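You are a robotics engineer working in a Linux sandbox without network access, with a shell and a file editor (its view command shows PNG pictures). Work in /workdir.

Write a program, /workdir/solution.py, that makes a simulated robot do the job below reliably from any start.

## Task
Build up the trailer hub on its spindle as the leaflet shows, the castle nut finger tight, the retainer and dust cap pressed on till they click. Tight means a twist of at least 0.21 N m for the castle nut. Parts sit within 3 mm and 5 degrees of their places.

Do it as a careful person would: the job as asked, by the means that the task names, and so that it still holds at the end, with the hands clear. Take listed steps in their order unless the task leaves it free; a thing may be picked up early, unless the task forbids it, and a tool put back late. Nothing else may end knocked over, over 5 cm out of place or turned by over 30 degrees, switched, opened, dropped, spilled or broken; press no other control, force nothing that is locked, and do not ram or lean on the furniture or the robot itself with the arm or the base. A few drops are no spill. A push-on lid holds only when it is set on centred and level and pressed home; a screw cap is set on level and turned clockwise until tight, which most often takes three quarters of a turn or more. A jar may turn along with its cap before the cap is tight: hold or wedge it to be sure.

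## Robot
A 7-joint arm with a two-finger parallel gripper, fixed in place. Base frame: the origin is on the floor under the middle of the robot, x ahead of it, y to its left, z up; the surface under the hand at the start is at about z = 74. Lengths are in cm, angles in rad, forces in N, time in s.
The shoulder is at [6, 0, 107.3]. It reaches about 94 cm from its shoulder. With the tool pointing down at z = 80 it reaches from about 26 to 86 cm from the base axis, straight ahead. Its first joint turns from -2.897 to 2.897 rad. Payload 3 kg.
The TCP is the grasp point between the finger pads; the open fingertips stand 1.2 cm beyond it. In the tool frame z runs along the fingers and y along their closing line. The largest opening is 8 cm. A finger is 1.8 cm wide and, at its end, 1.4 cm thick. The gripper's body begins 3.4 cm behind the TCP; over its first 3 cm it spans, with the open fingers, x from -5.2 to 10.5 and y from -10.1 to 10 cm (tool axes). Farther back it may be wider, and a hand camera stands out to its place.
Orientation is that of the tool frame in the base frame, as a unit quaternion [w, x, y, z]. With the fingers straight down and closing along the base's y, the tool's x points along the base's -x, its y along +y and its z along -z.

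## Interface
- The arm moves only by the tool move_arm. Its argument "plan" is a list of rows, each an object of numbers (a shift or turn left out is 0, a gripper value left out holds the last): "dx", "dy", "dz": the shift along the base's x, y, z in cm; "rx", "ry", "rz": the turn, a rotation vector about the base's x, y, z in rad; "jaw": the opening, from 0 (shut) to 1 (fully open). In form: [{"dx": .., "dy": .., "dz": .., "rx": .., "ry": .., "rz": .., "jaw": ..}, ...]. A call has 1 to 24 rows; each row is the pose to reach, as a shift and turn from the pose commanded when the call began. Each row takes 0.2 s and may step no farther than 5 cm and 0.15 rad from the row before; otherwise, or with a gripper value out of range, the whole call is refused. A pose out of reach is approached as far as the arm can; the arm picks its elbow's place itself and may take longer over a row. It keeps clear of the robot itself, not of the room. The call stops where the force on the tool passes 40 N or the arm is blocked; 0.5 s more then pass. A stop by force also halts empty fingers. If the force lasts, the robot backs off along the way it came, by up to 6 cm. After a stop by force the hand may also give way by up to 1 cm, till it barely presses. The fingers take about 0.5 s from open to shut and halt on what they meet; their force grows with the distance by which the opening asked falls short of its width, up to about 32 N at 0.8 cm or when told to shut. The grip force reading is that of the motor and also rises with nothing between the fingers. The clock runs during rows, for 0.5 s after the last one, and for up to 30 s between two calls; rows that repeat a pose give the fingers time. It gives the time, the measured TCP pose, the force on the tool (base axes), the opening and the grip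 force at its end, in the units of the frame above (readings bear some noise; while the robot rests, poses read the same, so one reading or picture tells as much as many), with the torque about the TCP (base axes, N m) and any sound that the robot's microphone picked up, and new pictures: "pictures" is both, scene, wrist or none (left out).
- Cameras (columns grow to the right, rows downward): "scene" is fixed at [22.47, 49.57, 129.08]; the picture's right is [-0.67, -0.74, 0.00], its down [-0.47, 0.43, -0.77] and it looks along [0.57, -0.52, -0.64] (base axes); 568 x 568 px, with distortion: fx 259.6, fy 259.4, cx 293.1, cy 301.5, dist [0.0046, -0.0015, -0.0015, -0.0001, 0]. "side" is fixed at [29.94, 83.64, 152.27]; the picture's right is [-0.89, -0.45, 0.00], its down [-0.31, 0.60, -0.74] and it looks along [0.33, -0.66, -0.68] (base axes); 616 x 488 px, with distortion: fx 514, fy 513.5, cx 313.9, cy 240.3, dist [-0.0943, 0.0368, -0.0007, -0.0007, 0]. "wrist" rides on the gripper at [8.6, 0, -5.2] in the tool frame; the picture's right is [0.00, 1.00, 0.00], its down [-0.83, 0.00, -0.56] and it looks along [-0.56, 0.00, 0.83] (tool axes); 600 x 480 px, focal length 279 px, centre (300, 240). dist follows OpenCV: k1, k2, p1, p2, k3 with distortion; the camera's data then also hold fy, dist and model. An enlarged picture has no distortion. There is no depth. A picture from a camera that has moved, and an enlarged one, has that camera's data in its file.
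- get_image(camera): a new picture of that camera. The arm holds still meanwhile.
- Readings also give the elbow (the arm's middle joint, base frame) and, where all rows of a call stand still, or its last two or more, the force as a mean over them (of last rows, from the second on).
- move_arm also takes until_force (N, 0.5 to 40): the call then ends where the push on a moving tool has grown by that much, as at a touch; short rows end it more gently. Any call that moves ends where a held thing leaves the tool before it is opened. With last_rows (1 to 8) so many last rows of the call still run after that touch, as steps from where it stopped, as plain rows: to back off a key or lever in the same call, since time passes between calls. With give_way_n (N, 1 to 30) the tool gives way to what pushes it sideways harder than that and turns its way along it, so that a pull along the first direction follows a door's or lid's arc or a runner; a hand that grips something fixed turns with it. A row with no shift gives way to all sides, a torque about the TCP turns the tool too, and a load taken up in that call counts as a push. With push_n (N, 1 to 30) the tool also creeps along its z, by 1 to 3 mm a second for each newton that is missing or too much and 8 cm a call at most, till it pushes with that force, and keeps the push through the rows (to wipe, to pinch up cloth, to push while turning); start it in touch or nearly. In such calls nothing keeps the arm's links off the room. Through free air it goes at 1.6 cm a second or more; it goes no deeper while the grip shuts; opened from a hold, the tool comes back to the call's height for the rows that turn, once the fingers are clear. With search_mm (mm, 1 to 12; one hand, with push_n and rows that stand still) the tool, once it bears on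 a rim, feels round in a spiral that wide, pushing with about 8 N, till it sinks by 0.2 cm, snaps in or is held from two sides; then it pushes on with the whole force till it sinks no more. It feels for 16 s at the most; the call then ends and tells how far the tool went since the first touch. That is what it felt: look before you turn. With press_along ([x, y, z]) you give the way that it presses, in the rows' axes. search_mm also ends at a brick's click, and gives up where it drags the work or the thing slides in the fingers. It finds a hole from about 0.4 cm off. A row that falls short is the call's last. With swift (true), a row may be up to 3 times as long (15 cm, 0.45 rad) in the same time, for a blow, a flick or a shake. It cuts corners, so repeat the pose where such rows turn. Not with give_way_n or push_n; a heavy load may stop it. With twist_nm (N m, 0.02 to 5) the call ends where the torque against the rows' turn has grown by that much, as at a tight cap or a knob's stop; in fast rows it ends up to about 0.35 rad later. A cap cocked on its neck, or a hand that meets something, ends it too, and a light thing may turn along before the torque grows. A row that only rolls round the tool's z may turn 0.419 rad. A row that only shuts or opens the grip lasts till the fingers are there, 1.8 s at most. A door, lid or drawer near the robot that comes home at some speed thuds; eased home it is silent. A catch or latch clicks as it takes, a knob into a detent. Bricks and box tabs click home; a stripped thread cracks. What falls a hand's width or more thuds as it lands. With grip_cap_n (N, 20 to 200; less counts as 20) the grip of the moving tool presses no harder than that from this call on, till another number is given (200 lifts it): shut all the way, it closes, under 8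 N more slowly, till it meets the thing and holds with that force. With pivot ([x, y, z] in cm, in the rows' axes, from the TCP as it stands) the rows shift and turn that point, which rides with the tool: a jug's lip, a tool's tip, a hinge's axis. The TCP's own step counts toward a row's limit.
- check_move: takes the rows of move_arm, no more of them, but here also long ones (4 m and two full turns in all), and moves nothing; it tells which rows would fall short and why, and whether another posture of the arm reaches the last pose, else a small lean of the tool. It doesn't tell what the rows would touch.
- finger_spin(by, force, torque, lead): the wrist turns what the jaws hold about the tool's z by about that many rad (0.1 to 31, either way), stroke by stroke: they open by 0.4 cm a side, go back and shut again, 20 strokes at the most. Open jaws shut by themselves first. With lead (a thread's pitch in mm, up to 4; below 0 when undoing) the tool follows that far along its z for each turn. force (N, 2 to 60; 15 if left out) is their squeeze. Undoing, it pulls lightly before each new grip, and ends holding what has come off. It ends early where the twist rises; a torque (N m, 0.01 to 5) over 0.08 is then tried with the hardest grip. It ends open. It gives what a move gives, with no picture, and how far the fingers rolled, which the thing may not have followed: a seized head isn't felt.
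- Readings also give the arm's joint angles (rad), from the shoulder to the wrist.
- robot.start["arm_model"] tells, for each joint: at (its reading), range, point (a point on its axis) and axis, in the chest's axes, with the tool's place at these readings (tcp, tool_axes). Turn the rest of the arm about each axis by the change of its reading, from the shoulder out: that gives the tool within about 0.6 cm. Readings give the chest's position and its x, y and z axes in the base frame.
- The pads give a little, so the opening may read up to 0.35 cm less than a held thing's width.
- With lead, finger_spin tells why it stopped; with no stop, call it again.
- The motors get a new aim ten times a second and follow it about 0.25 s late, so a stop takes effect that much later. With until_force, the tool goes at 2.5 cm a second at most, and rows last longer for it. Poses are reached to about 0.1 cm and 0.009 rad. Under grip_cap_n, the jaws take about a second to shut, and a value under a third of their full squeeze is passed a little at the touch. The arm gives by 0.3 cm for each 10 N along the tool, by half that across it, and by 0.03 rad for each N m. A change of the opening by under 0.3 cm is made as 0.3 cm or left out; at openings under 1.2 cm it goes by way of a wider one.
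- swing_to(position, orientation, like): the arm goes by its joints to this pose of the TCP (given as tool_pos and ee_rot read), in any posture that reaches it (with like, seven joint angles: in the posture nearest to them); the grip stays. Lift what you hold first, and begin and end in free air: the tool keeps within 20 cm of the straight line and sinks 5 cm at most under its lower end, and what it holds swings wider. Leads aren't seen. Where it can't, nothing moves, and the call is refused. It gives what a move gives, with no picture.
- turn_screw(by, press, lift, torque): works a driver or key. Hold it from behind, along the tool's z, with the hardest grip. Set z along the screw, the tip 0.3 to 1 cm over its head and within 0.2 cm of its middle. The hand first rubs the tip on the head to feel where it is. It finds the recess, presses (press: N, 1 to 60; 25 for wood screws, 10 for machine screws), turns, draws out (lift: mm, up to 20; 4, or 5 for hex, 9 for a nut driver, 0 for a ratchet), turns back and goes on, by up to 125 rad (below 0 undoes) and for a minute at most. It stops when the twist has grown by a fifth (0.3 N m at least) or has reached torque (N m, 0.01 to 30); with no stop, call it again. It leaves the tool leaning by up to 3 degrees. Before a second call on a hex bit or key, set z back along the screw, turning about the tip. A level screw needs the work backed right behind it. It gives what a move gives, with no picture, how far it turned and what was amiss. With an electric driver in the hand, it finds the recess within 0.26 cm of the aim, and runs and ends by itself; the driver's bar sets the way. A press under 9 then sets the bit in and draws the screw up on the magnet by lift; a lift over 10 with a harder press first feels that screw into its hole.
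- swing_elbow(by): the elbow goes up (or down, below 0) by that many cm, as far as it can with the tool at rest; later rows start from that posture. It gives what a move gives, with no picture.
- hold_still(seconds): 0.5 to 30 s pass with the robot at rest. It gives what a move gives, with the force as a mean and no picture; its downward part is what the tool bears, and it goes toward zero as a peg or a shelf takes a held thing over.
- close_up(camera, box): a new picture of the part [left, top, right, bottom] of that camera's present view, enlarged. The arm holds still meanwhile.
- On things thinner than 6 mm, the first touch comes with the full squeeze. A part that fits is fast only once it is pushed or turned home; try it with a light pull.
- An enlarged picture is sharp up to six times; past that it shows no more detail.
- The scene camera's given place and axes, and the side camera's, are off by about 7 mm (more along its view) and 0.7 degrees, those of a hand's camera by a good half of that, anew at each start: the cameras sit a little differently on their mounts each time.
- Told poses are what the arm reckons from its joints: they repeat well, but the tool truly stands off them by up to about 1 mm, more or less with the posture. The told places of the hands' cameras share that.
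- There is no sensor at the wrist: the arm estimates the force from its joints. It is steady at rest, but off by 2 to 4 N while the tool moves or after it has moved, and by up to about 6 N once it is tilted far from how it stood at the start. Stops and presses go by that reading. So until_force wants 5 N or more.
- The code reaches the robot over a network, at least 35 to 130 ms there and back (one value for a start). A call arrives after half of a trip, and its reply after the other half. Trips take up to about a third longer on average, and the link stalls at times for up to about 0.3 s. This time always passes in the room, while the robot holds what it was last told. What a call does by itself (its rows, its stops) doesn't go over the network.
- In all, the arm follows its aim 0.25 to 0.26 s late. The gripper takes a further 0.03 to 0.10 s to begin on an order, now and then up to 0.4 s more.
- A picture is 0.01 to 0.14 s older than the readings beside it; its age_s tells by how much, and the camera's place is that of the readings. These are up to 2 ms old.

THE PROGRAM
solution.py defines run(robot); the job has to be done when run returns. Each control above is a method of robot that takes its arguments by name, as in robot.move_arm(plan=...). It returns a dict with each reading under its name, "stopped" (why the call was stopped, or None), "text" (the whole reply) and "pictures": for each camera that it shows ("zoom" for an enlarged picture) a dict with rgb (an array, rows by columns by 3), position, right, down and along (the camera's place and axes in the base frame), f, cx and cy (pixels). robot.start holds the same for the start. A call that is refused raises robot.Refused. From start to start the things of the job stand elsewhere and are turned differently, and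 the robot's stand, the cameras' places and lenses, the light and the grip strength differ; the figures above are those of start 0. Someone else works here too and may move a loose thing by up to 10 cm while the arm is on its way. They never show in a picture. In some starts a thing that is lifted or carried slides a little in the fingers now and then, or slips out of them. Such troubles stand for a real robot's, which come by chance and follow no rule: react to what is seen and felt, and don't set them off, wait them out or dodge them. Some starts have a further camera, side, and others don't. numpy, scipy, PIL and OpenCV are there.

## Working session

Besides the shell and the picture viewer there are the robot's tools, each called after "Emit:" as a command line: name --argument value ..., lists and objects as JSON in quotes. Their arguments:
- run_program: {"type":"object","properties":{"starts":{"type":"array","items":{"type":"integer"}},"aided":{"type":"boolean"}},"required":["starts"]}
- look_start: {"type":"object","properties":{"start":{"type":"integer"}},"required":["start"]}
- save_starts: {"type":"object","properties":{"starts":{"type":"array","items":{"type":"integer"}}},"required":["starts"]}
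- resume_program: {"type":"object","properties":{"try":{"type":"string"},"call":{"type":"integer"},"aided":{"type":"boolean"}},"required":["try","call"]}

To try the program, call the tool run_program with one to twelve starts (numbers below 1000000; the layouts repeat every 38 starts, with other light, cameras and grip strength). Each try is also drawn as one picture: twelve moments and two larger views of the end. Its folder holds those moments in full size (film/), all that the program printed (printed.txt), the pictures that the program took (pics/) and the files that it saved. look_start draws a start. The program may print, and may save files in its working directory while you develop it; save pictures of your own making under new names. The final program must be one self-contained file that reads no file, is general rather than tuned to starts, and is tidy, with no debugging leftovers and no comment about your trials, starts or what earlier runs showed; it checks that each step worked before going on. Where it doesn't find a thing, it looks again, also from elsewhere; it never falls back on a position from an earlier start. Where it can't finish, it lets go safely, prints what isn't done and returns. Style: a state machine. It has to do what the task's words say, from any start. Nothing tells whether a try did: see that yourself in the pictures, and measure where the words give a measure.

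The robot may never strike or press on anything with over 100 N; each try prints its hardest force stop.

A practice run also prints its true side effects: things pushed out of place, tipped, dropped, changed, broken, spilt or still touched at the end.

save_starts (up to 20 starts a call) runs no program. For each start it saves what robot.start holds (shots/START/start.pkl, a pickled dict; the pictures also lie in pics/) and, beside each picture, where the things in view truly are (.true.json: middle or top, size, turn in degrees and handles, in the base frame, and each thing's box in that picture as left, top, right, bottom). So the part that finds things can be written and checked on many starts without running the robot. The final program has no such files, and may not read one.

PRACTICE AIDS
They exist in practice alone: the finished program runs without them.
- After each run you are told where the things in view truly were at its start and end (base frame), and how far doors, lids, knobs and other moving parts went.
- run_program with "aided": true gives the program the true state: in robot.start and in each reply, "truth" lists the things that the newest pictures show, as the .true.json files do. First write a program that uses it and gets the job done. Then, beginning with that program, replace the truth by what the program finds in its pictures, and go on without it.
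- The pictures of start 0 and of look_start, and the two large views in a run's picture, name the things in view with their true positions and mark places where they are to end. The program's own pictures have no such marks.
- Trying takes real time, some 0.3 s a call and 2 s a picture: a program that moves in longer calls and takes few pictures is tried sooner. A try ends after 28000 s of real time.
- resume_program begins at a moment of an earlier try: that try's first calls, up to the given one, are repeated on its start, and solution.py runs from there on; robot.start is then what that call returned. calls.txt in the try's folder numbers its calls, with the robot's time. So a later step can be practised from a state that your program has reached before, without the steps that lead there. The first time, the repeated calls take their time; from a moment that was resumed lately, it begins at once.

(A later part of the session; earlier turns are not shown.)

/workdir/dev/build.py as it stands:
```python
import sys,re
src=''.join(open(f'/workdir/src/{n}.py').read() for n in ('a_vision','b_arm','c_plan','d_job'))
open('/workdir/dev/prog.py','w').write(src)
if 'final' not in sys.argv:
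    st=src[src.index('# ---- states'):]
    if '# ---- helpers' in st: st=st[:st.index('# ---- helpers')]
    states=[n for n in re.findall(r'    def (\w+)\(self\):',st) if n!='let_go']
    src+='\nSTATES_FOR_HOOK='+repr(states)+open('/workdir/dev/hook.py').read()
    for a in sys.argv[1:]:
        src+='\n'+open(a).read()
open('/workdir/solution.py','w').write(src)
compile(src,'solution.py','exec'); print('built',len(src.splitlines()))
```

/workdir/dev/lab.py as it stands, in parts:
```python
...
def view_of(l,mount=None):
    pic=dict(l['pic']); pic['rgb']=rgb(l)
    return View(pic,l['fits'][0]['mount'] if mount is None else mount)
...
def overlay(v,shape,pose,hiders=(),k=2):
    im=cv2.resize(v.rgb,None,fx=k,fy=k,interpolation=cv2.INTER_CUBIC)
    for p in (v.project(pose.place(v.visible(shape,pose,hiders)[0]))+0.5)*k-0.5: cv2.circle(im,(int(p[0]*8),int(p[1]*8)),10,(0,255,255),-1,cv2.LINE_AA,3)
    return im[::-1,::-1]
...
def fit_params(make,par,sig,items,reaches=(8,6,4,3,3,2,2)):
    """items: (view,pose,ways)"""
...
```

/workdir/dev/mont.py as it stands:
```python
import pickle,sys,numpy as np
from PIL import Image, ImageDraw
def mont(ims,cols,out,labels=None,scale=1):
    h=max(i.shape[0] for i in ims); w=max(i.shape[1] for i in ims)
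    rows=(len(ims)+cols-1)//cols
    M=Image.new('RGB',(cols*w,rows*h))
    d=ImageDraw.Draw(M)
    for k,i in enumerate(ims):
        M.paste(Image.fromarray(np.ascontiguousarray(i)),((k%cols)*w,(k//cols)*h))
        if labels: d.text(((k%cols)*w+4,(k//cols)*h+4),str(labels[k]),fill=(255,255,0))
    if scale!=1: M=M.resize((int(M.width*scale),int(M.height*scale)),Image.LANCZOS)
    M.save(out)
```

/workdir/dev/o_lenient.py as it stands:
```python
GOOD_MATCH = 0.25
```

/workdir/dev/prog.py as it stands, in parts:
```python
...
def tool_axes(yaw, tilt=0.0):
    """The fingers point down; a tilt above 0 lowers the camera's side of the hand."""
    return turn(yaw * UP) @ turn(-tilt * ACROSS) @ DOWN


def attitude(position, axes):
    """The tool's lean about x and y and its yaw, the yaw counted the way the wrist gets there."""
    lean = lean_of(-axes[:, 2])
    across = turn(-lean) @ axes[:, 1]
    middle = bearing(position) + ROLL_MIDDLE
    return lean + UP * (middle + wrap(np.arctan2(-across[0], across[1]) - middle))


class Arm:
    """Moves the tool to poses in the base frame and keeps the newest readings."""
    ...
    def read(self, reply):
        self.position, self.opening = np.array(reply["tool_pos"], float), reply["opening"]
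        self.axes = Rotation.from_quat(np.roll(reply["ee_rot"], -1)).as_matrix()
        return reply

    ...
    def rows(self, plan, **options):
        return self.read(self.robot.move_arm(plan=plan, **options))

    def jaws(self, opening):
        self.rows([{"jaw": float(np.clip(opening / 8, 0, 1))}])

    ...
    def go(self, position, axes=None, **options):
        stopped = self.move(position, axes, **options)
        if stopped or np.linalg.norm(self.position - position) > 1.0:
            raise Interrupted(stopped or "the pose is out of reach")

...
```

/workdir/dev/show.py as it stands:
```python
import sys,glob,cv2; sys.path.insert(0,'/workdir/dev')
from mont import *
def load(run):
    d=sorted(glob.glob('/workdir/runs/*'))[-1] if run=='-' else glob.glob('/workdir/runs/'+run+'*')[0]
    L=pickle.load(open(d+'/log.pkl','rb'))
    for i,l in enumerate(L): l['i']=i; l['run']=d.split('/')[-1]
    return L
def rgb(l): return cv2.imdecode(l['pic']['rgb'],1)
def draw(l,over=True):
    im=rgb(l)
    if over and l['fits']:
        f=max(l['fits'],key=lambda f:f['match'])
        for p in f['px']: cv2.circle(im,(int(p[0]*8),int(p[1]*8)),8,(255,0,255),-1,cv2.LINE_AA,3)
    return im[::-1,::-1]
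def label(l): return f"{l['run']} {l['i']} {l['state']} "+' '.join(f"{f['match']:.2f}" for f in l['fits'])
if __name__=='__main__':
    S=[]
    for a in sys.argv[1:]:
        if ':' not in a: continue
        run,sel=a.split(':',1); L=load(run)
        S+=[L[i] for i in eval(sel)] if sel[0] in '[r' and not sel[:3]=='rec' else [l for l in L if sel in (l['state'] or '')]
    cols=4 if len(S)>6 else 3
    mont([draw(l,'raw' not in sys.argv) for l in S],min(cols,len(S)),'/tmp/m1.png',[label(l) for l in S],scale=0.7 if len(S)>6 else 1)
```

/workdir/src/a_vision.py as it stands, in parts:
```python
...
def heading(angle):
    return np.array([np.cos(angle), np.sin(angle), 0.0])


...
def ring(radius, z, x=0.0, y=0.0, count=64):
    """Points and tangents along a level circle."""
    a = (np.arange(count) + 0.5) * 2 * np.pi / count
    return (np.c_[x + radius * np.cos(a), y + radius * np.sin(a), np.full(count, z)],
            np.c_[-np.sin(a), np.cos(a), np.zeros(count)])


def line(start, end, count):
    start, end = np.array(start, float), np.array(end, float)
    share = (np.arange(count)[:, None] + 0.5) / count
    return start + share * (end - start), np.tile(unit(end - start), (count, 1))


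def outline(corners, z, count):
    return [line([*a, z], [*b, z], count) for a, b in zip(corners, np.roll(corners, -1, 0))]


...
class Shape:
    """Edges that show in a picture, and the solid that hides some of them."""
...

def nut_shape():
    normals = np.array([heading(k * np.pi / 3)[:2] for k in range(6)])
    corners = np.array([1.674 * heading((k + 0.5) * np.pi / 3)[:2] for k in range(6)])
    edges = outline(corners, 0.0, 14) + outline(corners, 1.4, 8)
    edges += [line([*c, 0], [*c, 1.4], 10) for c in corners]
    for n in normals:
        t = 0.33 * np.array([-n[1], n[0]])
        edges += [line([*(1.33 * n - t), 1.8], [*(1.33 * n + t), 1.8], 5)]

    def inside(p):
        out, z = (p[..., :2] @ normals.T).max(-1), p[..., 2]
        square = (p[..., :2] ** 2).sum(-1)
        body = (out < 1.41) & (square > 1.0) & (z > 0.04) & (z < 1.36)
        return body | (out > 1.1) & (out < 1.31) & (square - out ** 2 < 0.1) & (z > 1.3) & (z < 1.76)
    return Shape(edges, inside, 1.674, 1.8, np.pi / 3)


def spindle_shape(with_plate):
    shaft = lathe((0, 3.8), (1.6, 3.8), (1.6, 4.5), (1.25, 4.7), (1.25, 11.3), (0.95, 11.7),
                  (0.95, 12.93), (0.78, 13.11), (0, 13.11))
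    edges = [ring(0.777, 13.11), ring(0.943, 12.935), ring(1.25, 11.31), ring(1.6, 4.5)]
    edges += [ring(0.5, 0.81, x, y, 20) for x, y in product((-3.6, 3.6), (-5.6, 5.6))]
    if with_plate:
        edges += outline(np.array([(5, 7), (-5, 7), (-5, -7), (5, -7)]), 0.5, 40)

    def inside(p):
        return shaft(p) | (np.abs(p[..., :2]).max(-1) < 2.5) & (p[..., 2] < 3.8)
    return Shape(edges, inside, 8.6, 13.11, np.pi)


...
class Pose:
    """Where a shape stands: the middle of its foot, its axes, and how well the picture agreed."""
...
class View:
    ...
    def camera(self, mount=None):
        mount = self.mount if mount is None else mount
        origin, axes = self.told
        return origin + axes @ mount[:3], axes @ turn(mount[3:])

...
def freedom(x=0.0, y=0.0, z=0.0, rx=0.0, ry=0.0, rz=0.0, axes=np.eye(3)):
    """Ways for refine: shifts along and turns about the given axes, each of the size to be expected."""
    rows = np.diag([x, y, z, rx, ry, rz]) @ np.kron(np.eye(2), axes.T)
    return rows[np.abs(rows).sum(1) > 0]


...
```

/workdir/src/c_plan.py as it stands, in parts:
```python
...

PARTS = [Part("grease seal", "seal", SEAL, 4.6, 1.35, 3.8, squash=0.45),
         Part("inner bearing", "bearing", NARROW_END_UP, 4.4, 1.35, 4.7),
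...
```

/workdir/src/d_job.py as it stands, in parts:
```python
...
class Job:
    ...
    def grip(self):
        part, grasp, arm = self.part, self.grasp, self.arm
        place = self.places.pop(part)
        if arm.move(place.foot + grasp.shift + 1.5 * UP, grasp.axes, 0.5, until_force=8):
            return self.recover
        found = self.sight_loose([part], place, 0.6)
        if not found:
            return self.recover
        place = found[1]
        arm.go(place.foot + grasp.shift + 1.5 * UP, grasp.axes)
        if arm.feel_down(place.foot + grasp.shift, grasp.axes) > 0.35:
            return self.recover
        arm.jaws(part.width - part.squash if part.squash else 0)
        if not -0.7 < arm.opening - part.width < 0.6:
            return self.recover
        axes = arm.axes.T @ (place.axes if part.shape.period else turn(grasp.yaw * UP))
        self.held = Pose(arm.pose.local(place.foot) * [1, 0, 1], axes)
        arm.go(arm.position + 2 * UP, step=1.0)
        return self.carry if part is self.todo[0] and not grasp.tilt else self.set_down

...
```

View /tmp/m1.png

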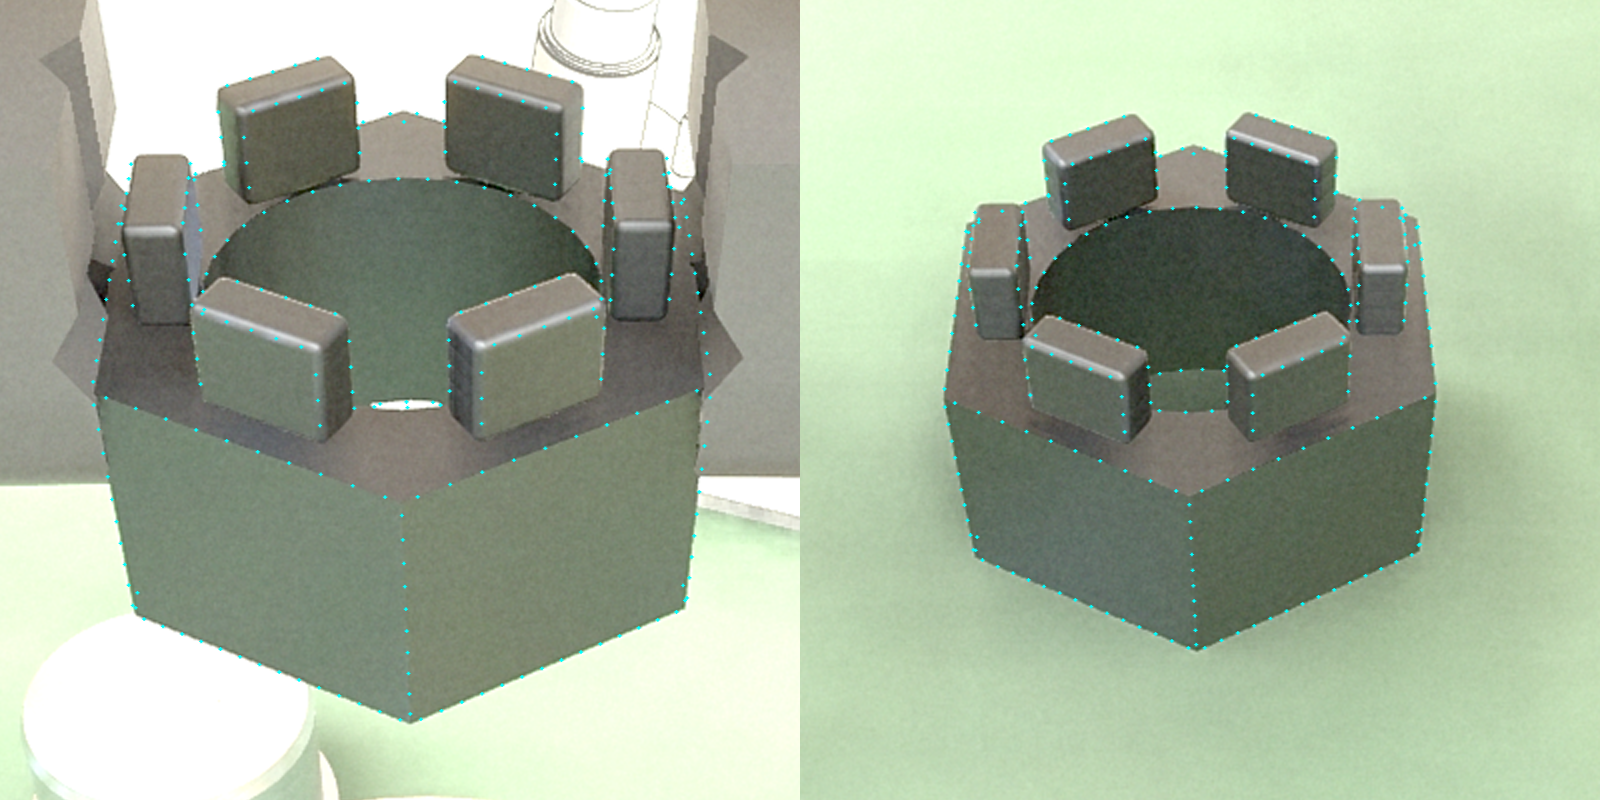

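```bash
cd /workdir && python - <<'EOF'
s=open('src/a_vision.py').read()
i=s.index("def nut_shape"); j=s.index("def spindle_shape")
s=s[:i]+'''def nut_shape():
    """A hexagon with a bore, and a small block standing over each flat."""
    normals = np.array([heading(k * np.pi / 3)[:2] for k in range(6)])
    corners = np.array([1.648 * heading((k + 0.5) * np.pi / 3)[:2] for k in range(6)])
    edges = outline(corners, 0.0, 14) + outline(corners, 1.292, 8) + [ring(0.966, z, count=32) for z in (0, 1.292)]
    edges += [line([*corner, 0], [*corner, 1.292], 10) for corner in corners]
    for normal in normals:
        side = 0.316 * np.array([-normal[1], normal[0]])
        for middle in (0.985 * normal, 1.263 * normal):
            edges += [line([*(middle - side), 1.766], [*(middle + side), 1.766], 4)]
            edges += [line([*end, 1.35], [*end, 1.72], 2) for end in (middle - side, middle + side)]

    def inside(p):
        out, z = (p[..., :2] @ normals.T).max(-1), p[..., 2]
        square = (p[..., :2] ** 2).sum(-1)
        body = (out < 1.4) & (square > 1.0) & (z > 0.03) & (z < 1.26)
        return body | (out > 1.0) & (out < 1.245) & (square - out ** 2 < 0.088) & (z > 1.2) & (z < 1.745)
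    return Shape(edges, inside, 1.65, 1.8, np.pi / 3)


'''+s[j:]
open('src/a_vision.py','w').write(s)
s=open('src/c_plan.py').read()
s=s.replace("squash=0.45","squash=1.1")
open('src/c_plan.py','w').write(s)
s=open('src/d_job.py').read()
s=s.replace("if not -0.7 < arm.opening - part.width < 0.6:","if not -0.6 < arm.opening - part.width + part.squash < 0.6:")
open('src/d_job.py','w').write(s)
EOF
echo "GOOD_MATCH = 0.33" > dev/o_lenient.py; python dev/build.py dev/o_lenient.py
```

```text
built 1109
```

Emit:
run_program --starts '[0]' --aided true

```text
start 0: the program ran to its end; ended at 122 s after 88 calls; force stops 0; side effects: hub body is still touched; picture: runs/014_start0/film.png
truly, at the start (base frame, cm): grease seal middle [65.9, 40.1, 74.4], turned -76.0 degrees; taper bearing middle [54.8, 38.3, 74.7], turned -135.0 degrees; wheel hub middle [78.3, 21.4, 78.0], turned 174.0 degrees; taper bearing middle [53.0, 20.4, 74.8], turned 64.0 degrees; spindle washer middle [68.8, 8.2, 75.7], turned 73.0 degrees; castle nut middle [72.2, 47.2, 74.9], turned 79.0 degrees; nut retainer middle [51.6, 10.5, 74.5], turned 12.0 degrees; dust cap middle [79.3, 34.3, 75.6], turned 13.0 degrees
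truly, at the end (base frame, cm): grease seal middle [68.0, 25.0, 78.2], turned -112.0 degrees; taper bearing middle [68.0, 25.0, 79.5], turned -157.0 degrees; wheel hub middle [68.4, 24.3, 91.2], turned 164.0 degrees; taper bearing middle [53.0, 20.4, 74.8], turned 64.0 degrees; spindle washer middle [68.8, 8.2, 75.7], turned 73.0 degrees; castle nut middle [72.2, 47.2, 74.9], turned 79.0 degrees; nut retainer middle [51.6, 10.5, 74.5], turned 12.0 degrees; dust cap middle [79.3, 34.3, 75.6], turned 13.0 degrees; washer rest middle [68.8, 8.2, 74.8], turned -17.0 degrees; leaflet middle [100.6, 30.0, 87.3], turned -90.0 degrees
0
    grasp yaw -0.00 tilt 0.0 shift [-0.   -0.    1.35] room 4.0
[51] t=69.0 grip inner bearing p [54.76 38.37 82.35] op 6.48
    fit[23] NARROW_END_UP [54.74 38.29 74.  ] tilt 0.0 m 0.61 s 0.59 err [-0.06 -0.01  0.05] true tilt 0
[57] t=78.2 carry inner bearing p [54.75 38.23 77.36] op 4.28 held [-0.06  0.    1.36] [-0.01 -0.   -1.  ]
    fit[24] NARROW_END_UP [68.2  25.05 91.74] tilt 0.2 m 0.69 s 0.61 err [ 0.01  0.05 -0.11] true tilt 0
[60] t=82.1 put_on inner bearing p [68.07 25.01 93.14] op 4.28 held [-0.14 -0.01  1.41] [-0.01 -0.   -1.  ]
      62 move_arm {'until_force': 6} p [67.92, 24.97, 86.27] F [0.3, -0.2, 1.5] op 4.27 {'stopped': "stopped in row 16: the force on the tool changed by as much as was asked; the commanded pose now lies on the row's line, as far along as the tool got"}
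[63] t=88.9 inspect inner bearing p [67.92 24.96 86.26] op 5.96
    fit[25] NARROW_END_UP [67.99 24.94 78.42] tilt 2.2 m 0.38 s 0.30 err [-0.13 -0.17 -6.54] true tilt 14
[66] t=91.3 survey inner bearing p [68.   25.02 94.16] op 5.96
    fit[27] HUB [78.37 21.48 74.  ] tilt 0.0 m 0.83 s 0.66 err [0.07 0.08 0.  ] true tilt 0
[69] t=93.9 choose inner bearing p [ 44.06  24.92 109.99] op 5.96
[69] t=93.9 approach wheel hub p [ 44.06  24.92 109.99] op 5.96
    fit[28] HUB [78.34 21.37 74.  ] tilt 0.0 m 0.88 s 0.65 err [ 0.04 -0.03  0.  ] true tilt 0
    grasp yaw 0.26 tilt 0.0 shift [-0.  -0.   6.8] room 2.5
[73] t=102.3 grip wheel hub p [78.37 21.34 87.8 ] op 7.67
    fit[29] HUB [78.29 21.34 74.  ] tilt 0.0 m 0.85 s 0.64 err [-0.01 -0.06  0.  ] true tilt 0
[79] t=110.6 carry wheel hub p [78.25 21.34 82.78] op 5.66 held [ 0.   -0.    6.88] [-0.   -0.01 -1.  ]
    fit[30] HUB [68.14 24.98 89.59] tilt 0.4 m 0.81 s 0.65 err [ 0.03 -0.04 -0.01] true tilt 0
[82] t=113.8 put_on wheel hub p [68.11 24.96 96.51] op 5.66 held [-0.03  0.02  6.92] [ 0.   -0.01 -1.  ]
      84 move_arm {'until_force': 10} p [68.0, 25.08, 91.78] F [1.0, -0.6, -4.1] op 5.66 {'stopped': "stopped in row 17: the force on the tool changed by as much as was asked; the commanded pose now lies on the row's line, as far along as the tool got"}
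[85] t=120.3 inspect wheel hub p [67.93 25.29 91.55] op 7.2
    fit[31] HUB [68.21 24.87 79.91] tilt 0.9 m 0.07 s 0.05 err [-0.22  0.63 -7.29] true tilt 0
   !! GiveUp the wheel hub isn't in its place
Stopped: the wheel hub isn't in its place. Not fitted: wheel hub, outer bearing, spindle washer, castle nut, nut retainer, dust cap.
END t 122.2 calls 88 pictures 32 cpu 15
```

```bash
cd /workdir && ls runs/014_start0/film | tail -4; python dev/show.py "014:[19,20,24,25,30,31]"; tail -8 runs/014_start0/calls.txt | cut -c1-250; grep -A12 'carry grease' runs/014_start0/printed.txt | cut -c1-200 | head -8
```

```text
08_94s.png
09_106s.png
10_112s.png
11_122s.png
81 113.8 s move_arm
82 113.9 s close_up
83 115.3 s move_arm
84 119.3 s move_arm
85 120.3 s move_arm
86 121.0 s move_arm
87 122.2 s move_arm
88 122.3 s close_up
[34] t=44.8 carry grease seal p [65.92 40.02 77.38] op 3.56 held [-0.01  0.    1.41] [ 0. -0. -1.]
    fit[18] SEAL [68.22 25.07 91.62] tilt 0.8 m 0.82 s 0.45 err [ 0.02 -0.02 -0.03] true tilt 0
[37] t=48.8 put_on grease seal p [68.1  25.09 93.15] op 3.56 held [-0.1  -0.06  1.53] [ 0.    0.01 -1.  ]
[41] t=57.6 inspect grease seal p [67.97 25.01 84.09] op 6.17
    fit[19] SEAL [68.05 25.02 77.76] tilt 0.2 m 0.86 s 0.68 err [0.05 0.02 0.01] true tilt 0
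[44] t=60.2 survey grease seal p [68.09 25.03 94.12] op 6.17
    fit[21] HUB [78.35 21.49 74.  ] tilt 0.0 m 0.86 s 0.68 err [0.05 0.09 0.  ] true tilt 0
[47] t=62.8 choose grease seal p [ 44.02  24.94 109.97] op 6.17
```

View /tmp/m1.png

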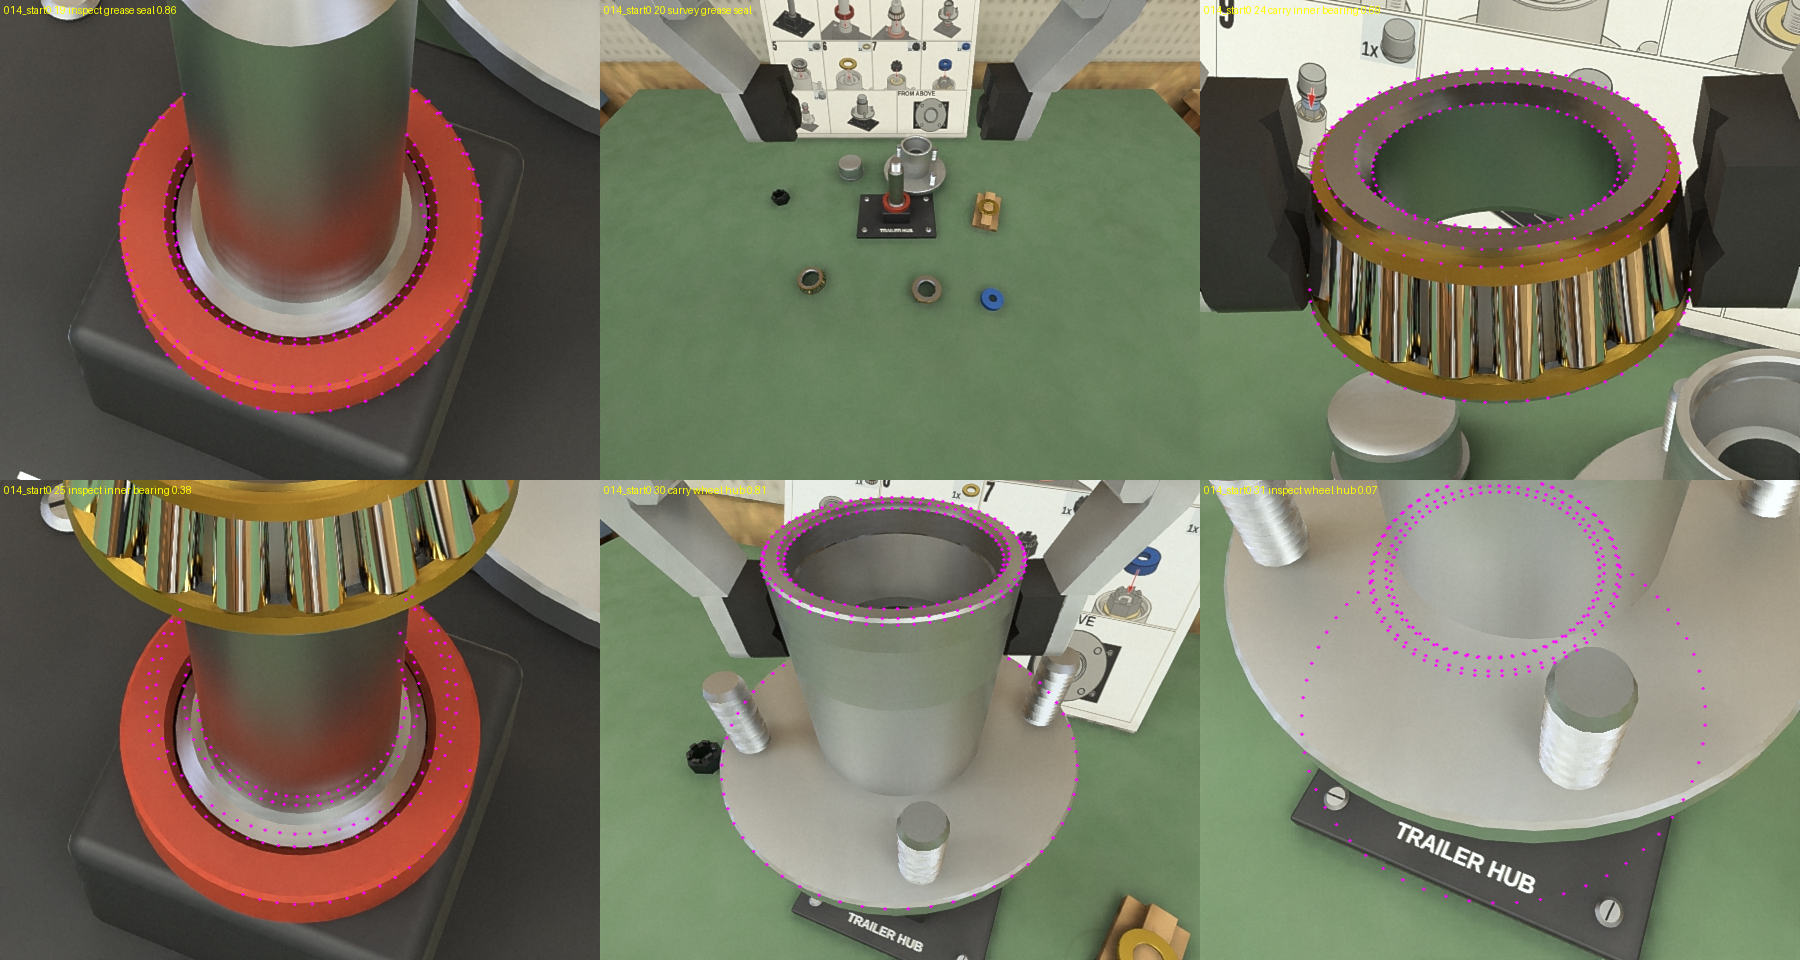

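```bash
cd /workdir && cat > dev/o_noise.py <<'EOF'
def run(robot):
    np.set_printoptions(precision=2, suppress=True)
    a=Arm(robot); P=np.array([60,25,93.]); A=tool_axes(0.38)
    a.go(P,A,settle=2); print('go',a.position-P)
    def sh(t): print(t,a.position-P, attitude(a.position,a.axes)*100-[0,0,38])
    for k in range(4): a.rows([{}]); sh('zero')
    for k in range(2): a.read(robot.hold_still(seconds=1)); sh('hold')
    for k in range(4):
        a.rows([{'dz':-1}]); P[2]-=1; sh('dz raw')
    for k in range(4):
        P[2]+=1; a.go(P,A); sh('dz rel')
    for k in range(4):
        a.go(P,A); sh('same rel')
    for k in range(4):
        a.rows([{'dz':-0.25*i} for i in range(1,5)],until_force=8); P[2]-=1; sh('guard raw')
    for k in range(3):
        a.rows([{'dx':0.05}]); P[0]+=0.05; sh('dx raw')
    for k in range(3):
        a.jaws(4+k); sh('jaw')
EOF
python dev/build.py dev/o_noise.py
```

```text
built 1127
```

Emit:
run_program --starts '[0]' --aided true

```text
start 0: the program ran to its end; ended at 30 s after 29 calls; force stops 0; side effects: none; picture: runs/015_start0/film.png
truly, at the start (base frame, cm): grease seal middle [65.9, 40.1, 74.4], turned -76.0 degrees; taper bearing middle [54.8, 38.3, 74.7], turned -135.0 degrees; wheel hub middle [78.3, 21.4, 78.0], turned 174.0 degrees; taper bearing middle [53.0, 20.4, 74.8], turned 64.0 degrees; spindle washer middle [68.8, 8.2, 75.7], turned 73.0 degrees; castle nut middle [72.2, 47.2, 74.9], turned 79.0 degrees; nut retainer middle [51.6, 10.5, 74.5], turned 12.0 degrees; dust cap middle [79.3, 34.3, 75.6], turned 13.0 degrees
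truly, at the end (base frame, cm): grease seal middle [65.9, 40.1, 74.4], turned -76.0 degrees; taper bearing middle [54.8, 38.3, 74.7], turned -135.0 degrees; wheel hub middle [78.3, 21.4, 78.0], turned 174.0 degrees; taper bearing middle [53.0, 20.4, 74.8], turned 64.0 degrees; spindle washer middle [68.8, 8.2, 75.7], turned 73.0 degrees; castle nut middle [72.2, 47.2, 74.9], turned 79.0 degrees; nut retainer middle [51.6, 10.5, 74.5], turned 12.0 degrees; dust cap middle [79.3, 34.3, 75.6], turned 13.0 degrees; washer rest middle [68.8, 8.2, 74.8], turned -17.0 degrees; leaflet middle [100.6, 30.0, 87.3], turned -90.0 degrees
go [-0.04 -0.01  0.01]
zero [-0.05 -0.01  0.  ] [-0.16 -0.23 -0.37]
zero [-0.05 -0.01  0.  ] [-0.16 -0.23 -0.37]
zero [-0.05 -0.01  0.  ] [-0.16 -0.23 -0.37]
zero [-0.05 -0.01  0.  ] [-0.16 -0.23 -0.37]
hold [-0.05 -0.01  0.  ] [-0.16 -0.23 -0.37]
hold [-0.05 -0.01  0.  ] [-0.16 -0.23 -0.37]
dz raw [-0.06 -0.01  0.03] [-0.16 -0.23 -0.37]
dz raw [-0.02  0.01  0.  ] [-0.16 -0.23 -0.37]
dz raw [0.   0.03 0.05] [-0.16 -0.23 -0.37]
dz raw [-0.03  0.01 -0.02] [-0.16 -0.23 -0.37]
dz rel [0.   0.01 0.  ] [0.59 0.11 0.42]
dz rel [ 0.02 -0.05 -0.03] [-1.02  0.01  0.42]
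dz rel [-0.01  0.02  0.06] [ 0.39  0.07 -0.37]
dz rel [-0.03  0.02 -0.06] [ 0.39  0.07 -0.37]
same rel [ 0.06 -0.04  0.08] [-0.12 -0.43  0.42]
same rel [ 0.01  0.01 -0.07] [ 0.39  0.07 -0.37]
same rel [-0.01  0.02  0.06] [-0.35  0.75  0.42]
same rel [-0.04  0.03 -0.06] [-0.12 -0.43 -0.56]
guard raw [-0.01  0.05  0.  ] [-0.12 -0.43 -0.56]
guard raw [-0.04  0.03 -0.03] [-0.12 -0.43 -0.56]
guard raw [-0.05  0.03 -0.01] [-0.12 -0.43 -0.56]
guard raw [-0.04  0.04  0.  ] [-0.12 -0.43 -0.56]
dx raw [-0.01 -0.04  0.01] [-0.12 -0.43 -0.56]
dx raw [-0.07 -0.04  0.  ] [-0.12 -0.43 -0.56]
dx raw [0.02 0.   0.03] [-0.12 -0.43 -0.56]
jaw [ 0.02 -0.02  0.02] [-0.12 -0.43 -0.56]
jaw [ 0.02 -0.02  0.02] [-0.12 -0.43 -0.56]
jaw [ 0.02 -0.02  0.03] [-0.12 -0.43 -0.56]
```

```bash
cd /workdir && cat > dev/t_rings.py <<'EOF'
from lab import *
import re
name=sys.argv[1]; runs=sys.argv[2].split(','); rings=eval(sys.argv[3]); fixed=eval(sys.argv[4]) if len(sys.argv)>4 else []
old=getattr(prog,name)
def make(p): return Shape([ring(r,z) for r,z in np.reshape(p,(-1,2))],old.inside,old.radius,old.height)
items=[];tr=[]
for run in runs:
    for l in load(run):
        fs=[f for f in l['fits'] if f['shape']==name and f['match']>0.45]
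        st=l['state'].split()[0] if l['state'] else ''
        if not fs or st not in('approach','grip','carry') or (name=='SEAL' and st=='carry'): continue
        f=max(fs,key=lambda f:f['match'])
        w=freedom(0.1,0.1,0.1,0.005,0.005) 
        items.append((view_of(l),Pose(f['foot'],f['axes']),w))
        t=min(l['truth'],key=lambda t:np.linalg.norm(np.array(t['centre'])-f['foot']))
        tr.append((st,np.r_[t['centre'][:2],t['foot_top_z'][0]]))
p0=np.ravel(rings); sig=np.full(len(p0),0.05); sig[fixed]=0.0001
par,P,m,(R,C)=fit_params(make,p0,sig,items,reaches=(5,4,3,2.5,2))
good=np.zeros(len(rings));tot=np.zeros(len(rings))
for r,c in zip(R,C):
    np.add.at(tot,c[0]//64,1); np.add.at(good,c[0][np.abs(r)<1]//64,1)
print(name,[tuple(float(x) for x in r) for r in par.reshape(-1,2).round(3)]); print(' good',(good/np.maximum(tot,1)).round(2),tot)
for (st,t),p,mm,it in zip(tr,P,m,items): print('  ',st[:4],mm,(p.foot-t).round(2),'d',round(np.linalg.norm(it[0].camera()[0]-p.foot),1),end=';')
print()
ks=[k for k,t in enumerate(tr) if t[0]=='carry'][:1]+[k for k,t in enumerate(tr) if t[0]=='grip'][:1]
if len(ks)<2: ks+=[0]
mont([overlay(items[k][0],make(par),P[k]) for k in ks],2,f'/tmp/r_{name}.png',scale=0.7)
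EOF
python dev/t_rings.py SEAL 012,013,014 "[(2.3, 0.84), (2.24, 0.9), (1.73, 0.9), (1.63, 0.8), (2.3, 0.06), (1.63, 0.1)]" "[0,3]"
python dev/t_rings.py NARROW_END_UP 013,014 "[(1.88, 1.4), (1.76, 1.5), (1.42, 1.5), (1.27, 1.35), (2.2, 0.08),(1.27,0.15),(1.92,1.15)]" "[3,8]"
python dev/t_rings.py WIDE_END_UP 013 "[(2.2, 1.42), (2.09, 1.5), (1.42, 1.5), (1.27, 1.35), (1.88, 0.12),(1.27,0.15)]" "[0,3]"
python dev/t_rings.py WASHER 013 "[(1.9, 0.25),(1.85,0.3), (1.04, 0.3), (0.98, 0.24), (1.9, 0.04),(0.98,0.06)]" "[0,3]"
python dev/t_rings.py HUB 013,014 "[(2.85, 7.92), (2.78, 8.0), (2.48, 8.0), (2.39, 7.88), (6.19, 1.96)]" "[0,3]"
python -c "
import sys; sys.path.insert(0,'dev')
from mont import *
mont([np.array(Image.open(f'/tmp/r_{n}.png')) for n in ('NARROW_END_UP','WIDE_END_UP','WASHER')],1,'/tmp/m1.png')"
```

```text
SEAL [(2.294, 0.838), (2.233, 0.9), (1.729, 0.901), (1.627, 0.797), (2.291, 0.046), (1.649, 0.085)]
 good [0.91 0.88 0.94 1.   0.96 0.99] [512. 461. 424. 497. 239. 251.]
   appr 0.88 [ 0.06  0.   -0.03] d 15.5;   grip 0.91 [ 0.04 -0.03 -0.05] d 11.3;   appr 0.88 [ 0.05 -0.01 -0.03] d 15.4;   grip 0.91 [ 0.05 -0.01 -0.05] d 11.3;   appr 0.88 [ 0.07  0.01 -0.03] d 15.5;   grip 0.91 [ 0.06 -0.   -0.04] d 11.3;   appr 0.88 [ 0.07  0.   -0.04] d 15.4;   grip 0.93 [ 0.06 -0.01 -0.05] d 11.4;
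NARROW_END_UP [(1.875, 1.404), (1.734, 1.5), (1.42, 1.502), (1.271, 1.351), (2.176, 0.116), (1.323, 0.074), (1.91, 1.234)]
 good [0.95 0.96 1.   0.89 0.88 0.86 0.86] [361. 384. 377. 323. 196. 127. 226.]
   appr 0.91 [-0.01  0.02 -0.01] d 15.5;   grip 0.93 [ 0.    0.02 -0.05] d 11.3;   carr 0.85 [ 0.04  0.05 -0.  ] d 10.4;   appr 0.92 [ 0.01  0.03 -0.04] d 15.4;   grip 0.93 [-0.01  0.03 -0.05] d 11.3;   carr 0.83 [-0.03  0.04 -0.05] d 10.4;
WIDE_END_UP [(2.2, 1.384), (2.106, 1.5), (1.429, 1.503), (1.28, 1.349), (1.879, 0.093), (1.32, 0.08)]
 good [0.91 0.97 0.96 0.93 0.82 0.93] [152. 191. 186. 174.  73.  68.]
   appr 0.92 [ 0.03 -0.   -0.12] d 15.9;   grip 0.89 [ 0.05  0.   -0.07] d 11.7;   carr 0.85 [ 0.11  0.04 -0.01] d 10.7;
WASHER [(1.9, 0.264), (1.85, 0.3), (1.042, 0.302), (0.979, 0.241), (1.884, 0.029), (0.998, 0.031)]
 good [0.94 0.91 0.87 0.91 0.89 0.95] [182. 181. 178. 190.  90.  99.]
   appr 0.87 [ 0.    0.05 -0.05] d 15.0;   grip 0.94 [ 0.03  0.07 -0.06] d 11.1;   carr 0.89 [0.04 0.03 0.  ] d 10.2;
HUB [(2.85, 7.956), (2.786, 8.0), (2.485, 8.001), (2.392, 7.866), (6.189, 2.036)]
 good [0.95 0.94 0.99 0.9  0.94] [371. 363. 379. 289. 270.]
   appr 0.88 [ 0.02 -0.03  0.01] d 20.1;   grip 0.93 [ 0.02 -0.03 -0.02] d 15.4;   carr 0.95 [ 0.07 -0.02  0.01] d 14.2;   appr 0.87 [ 0.03 -0.03  0.  ] d 20.2;   grip 0.96 [ 0.03 -0.03 -0.02] d 15.4;   carr 0.95 [ 0.04 -0.12  5.2 ] d 14.3;
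```

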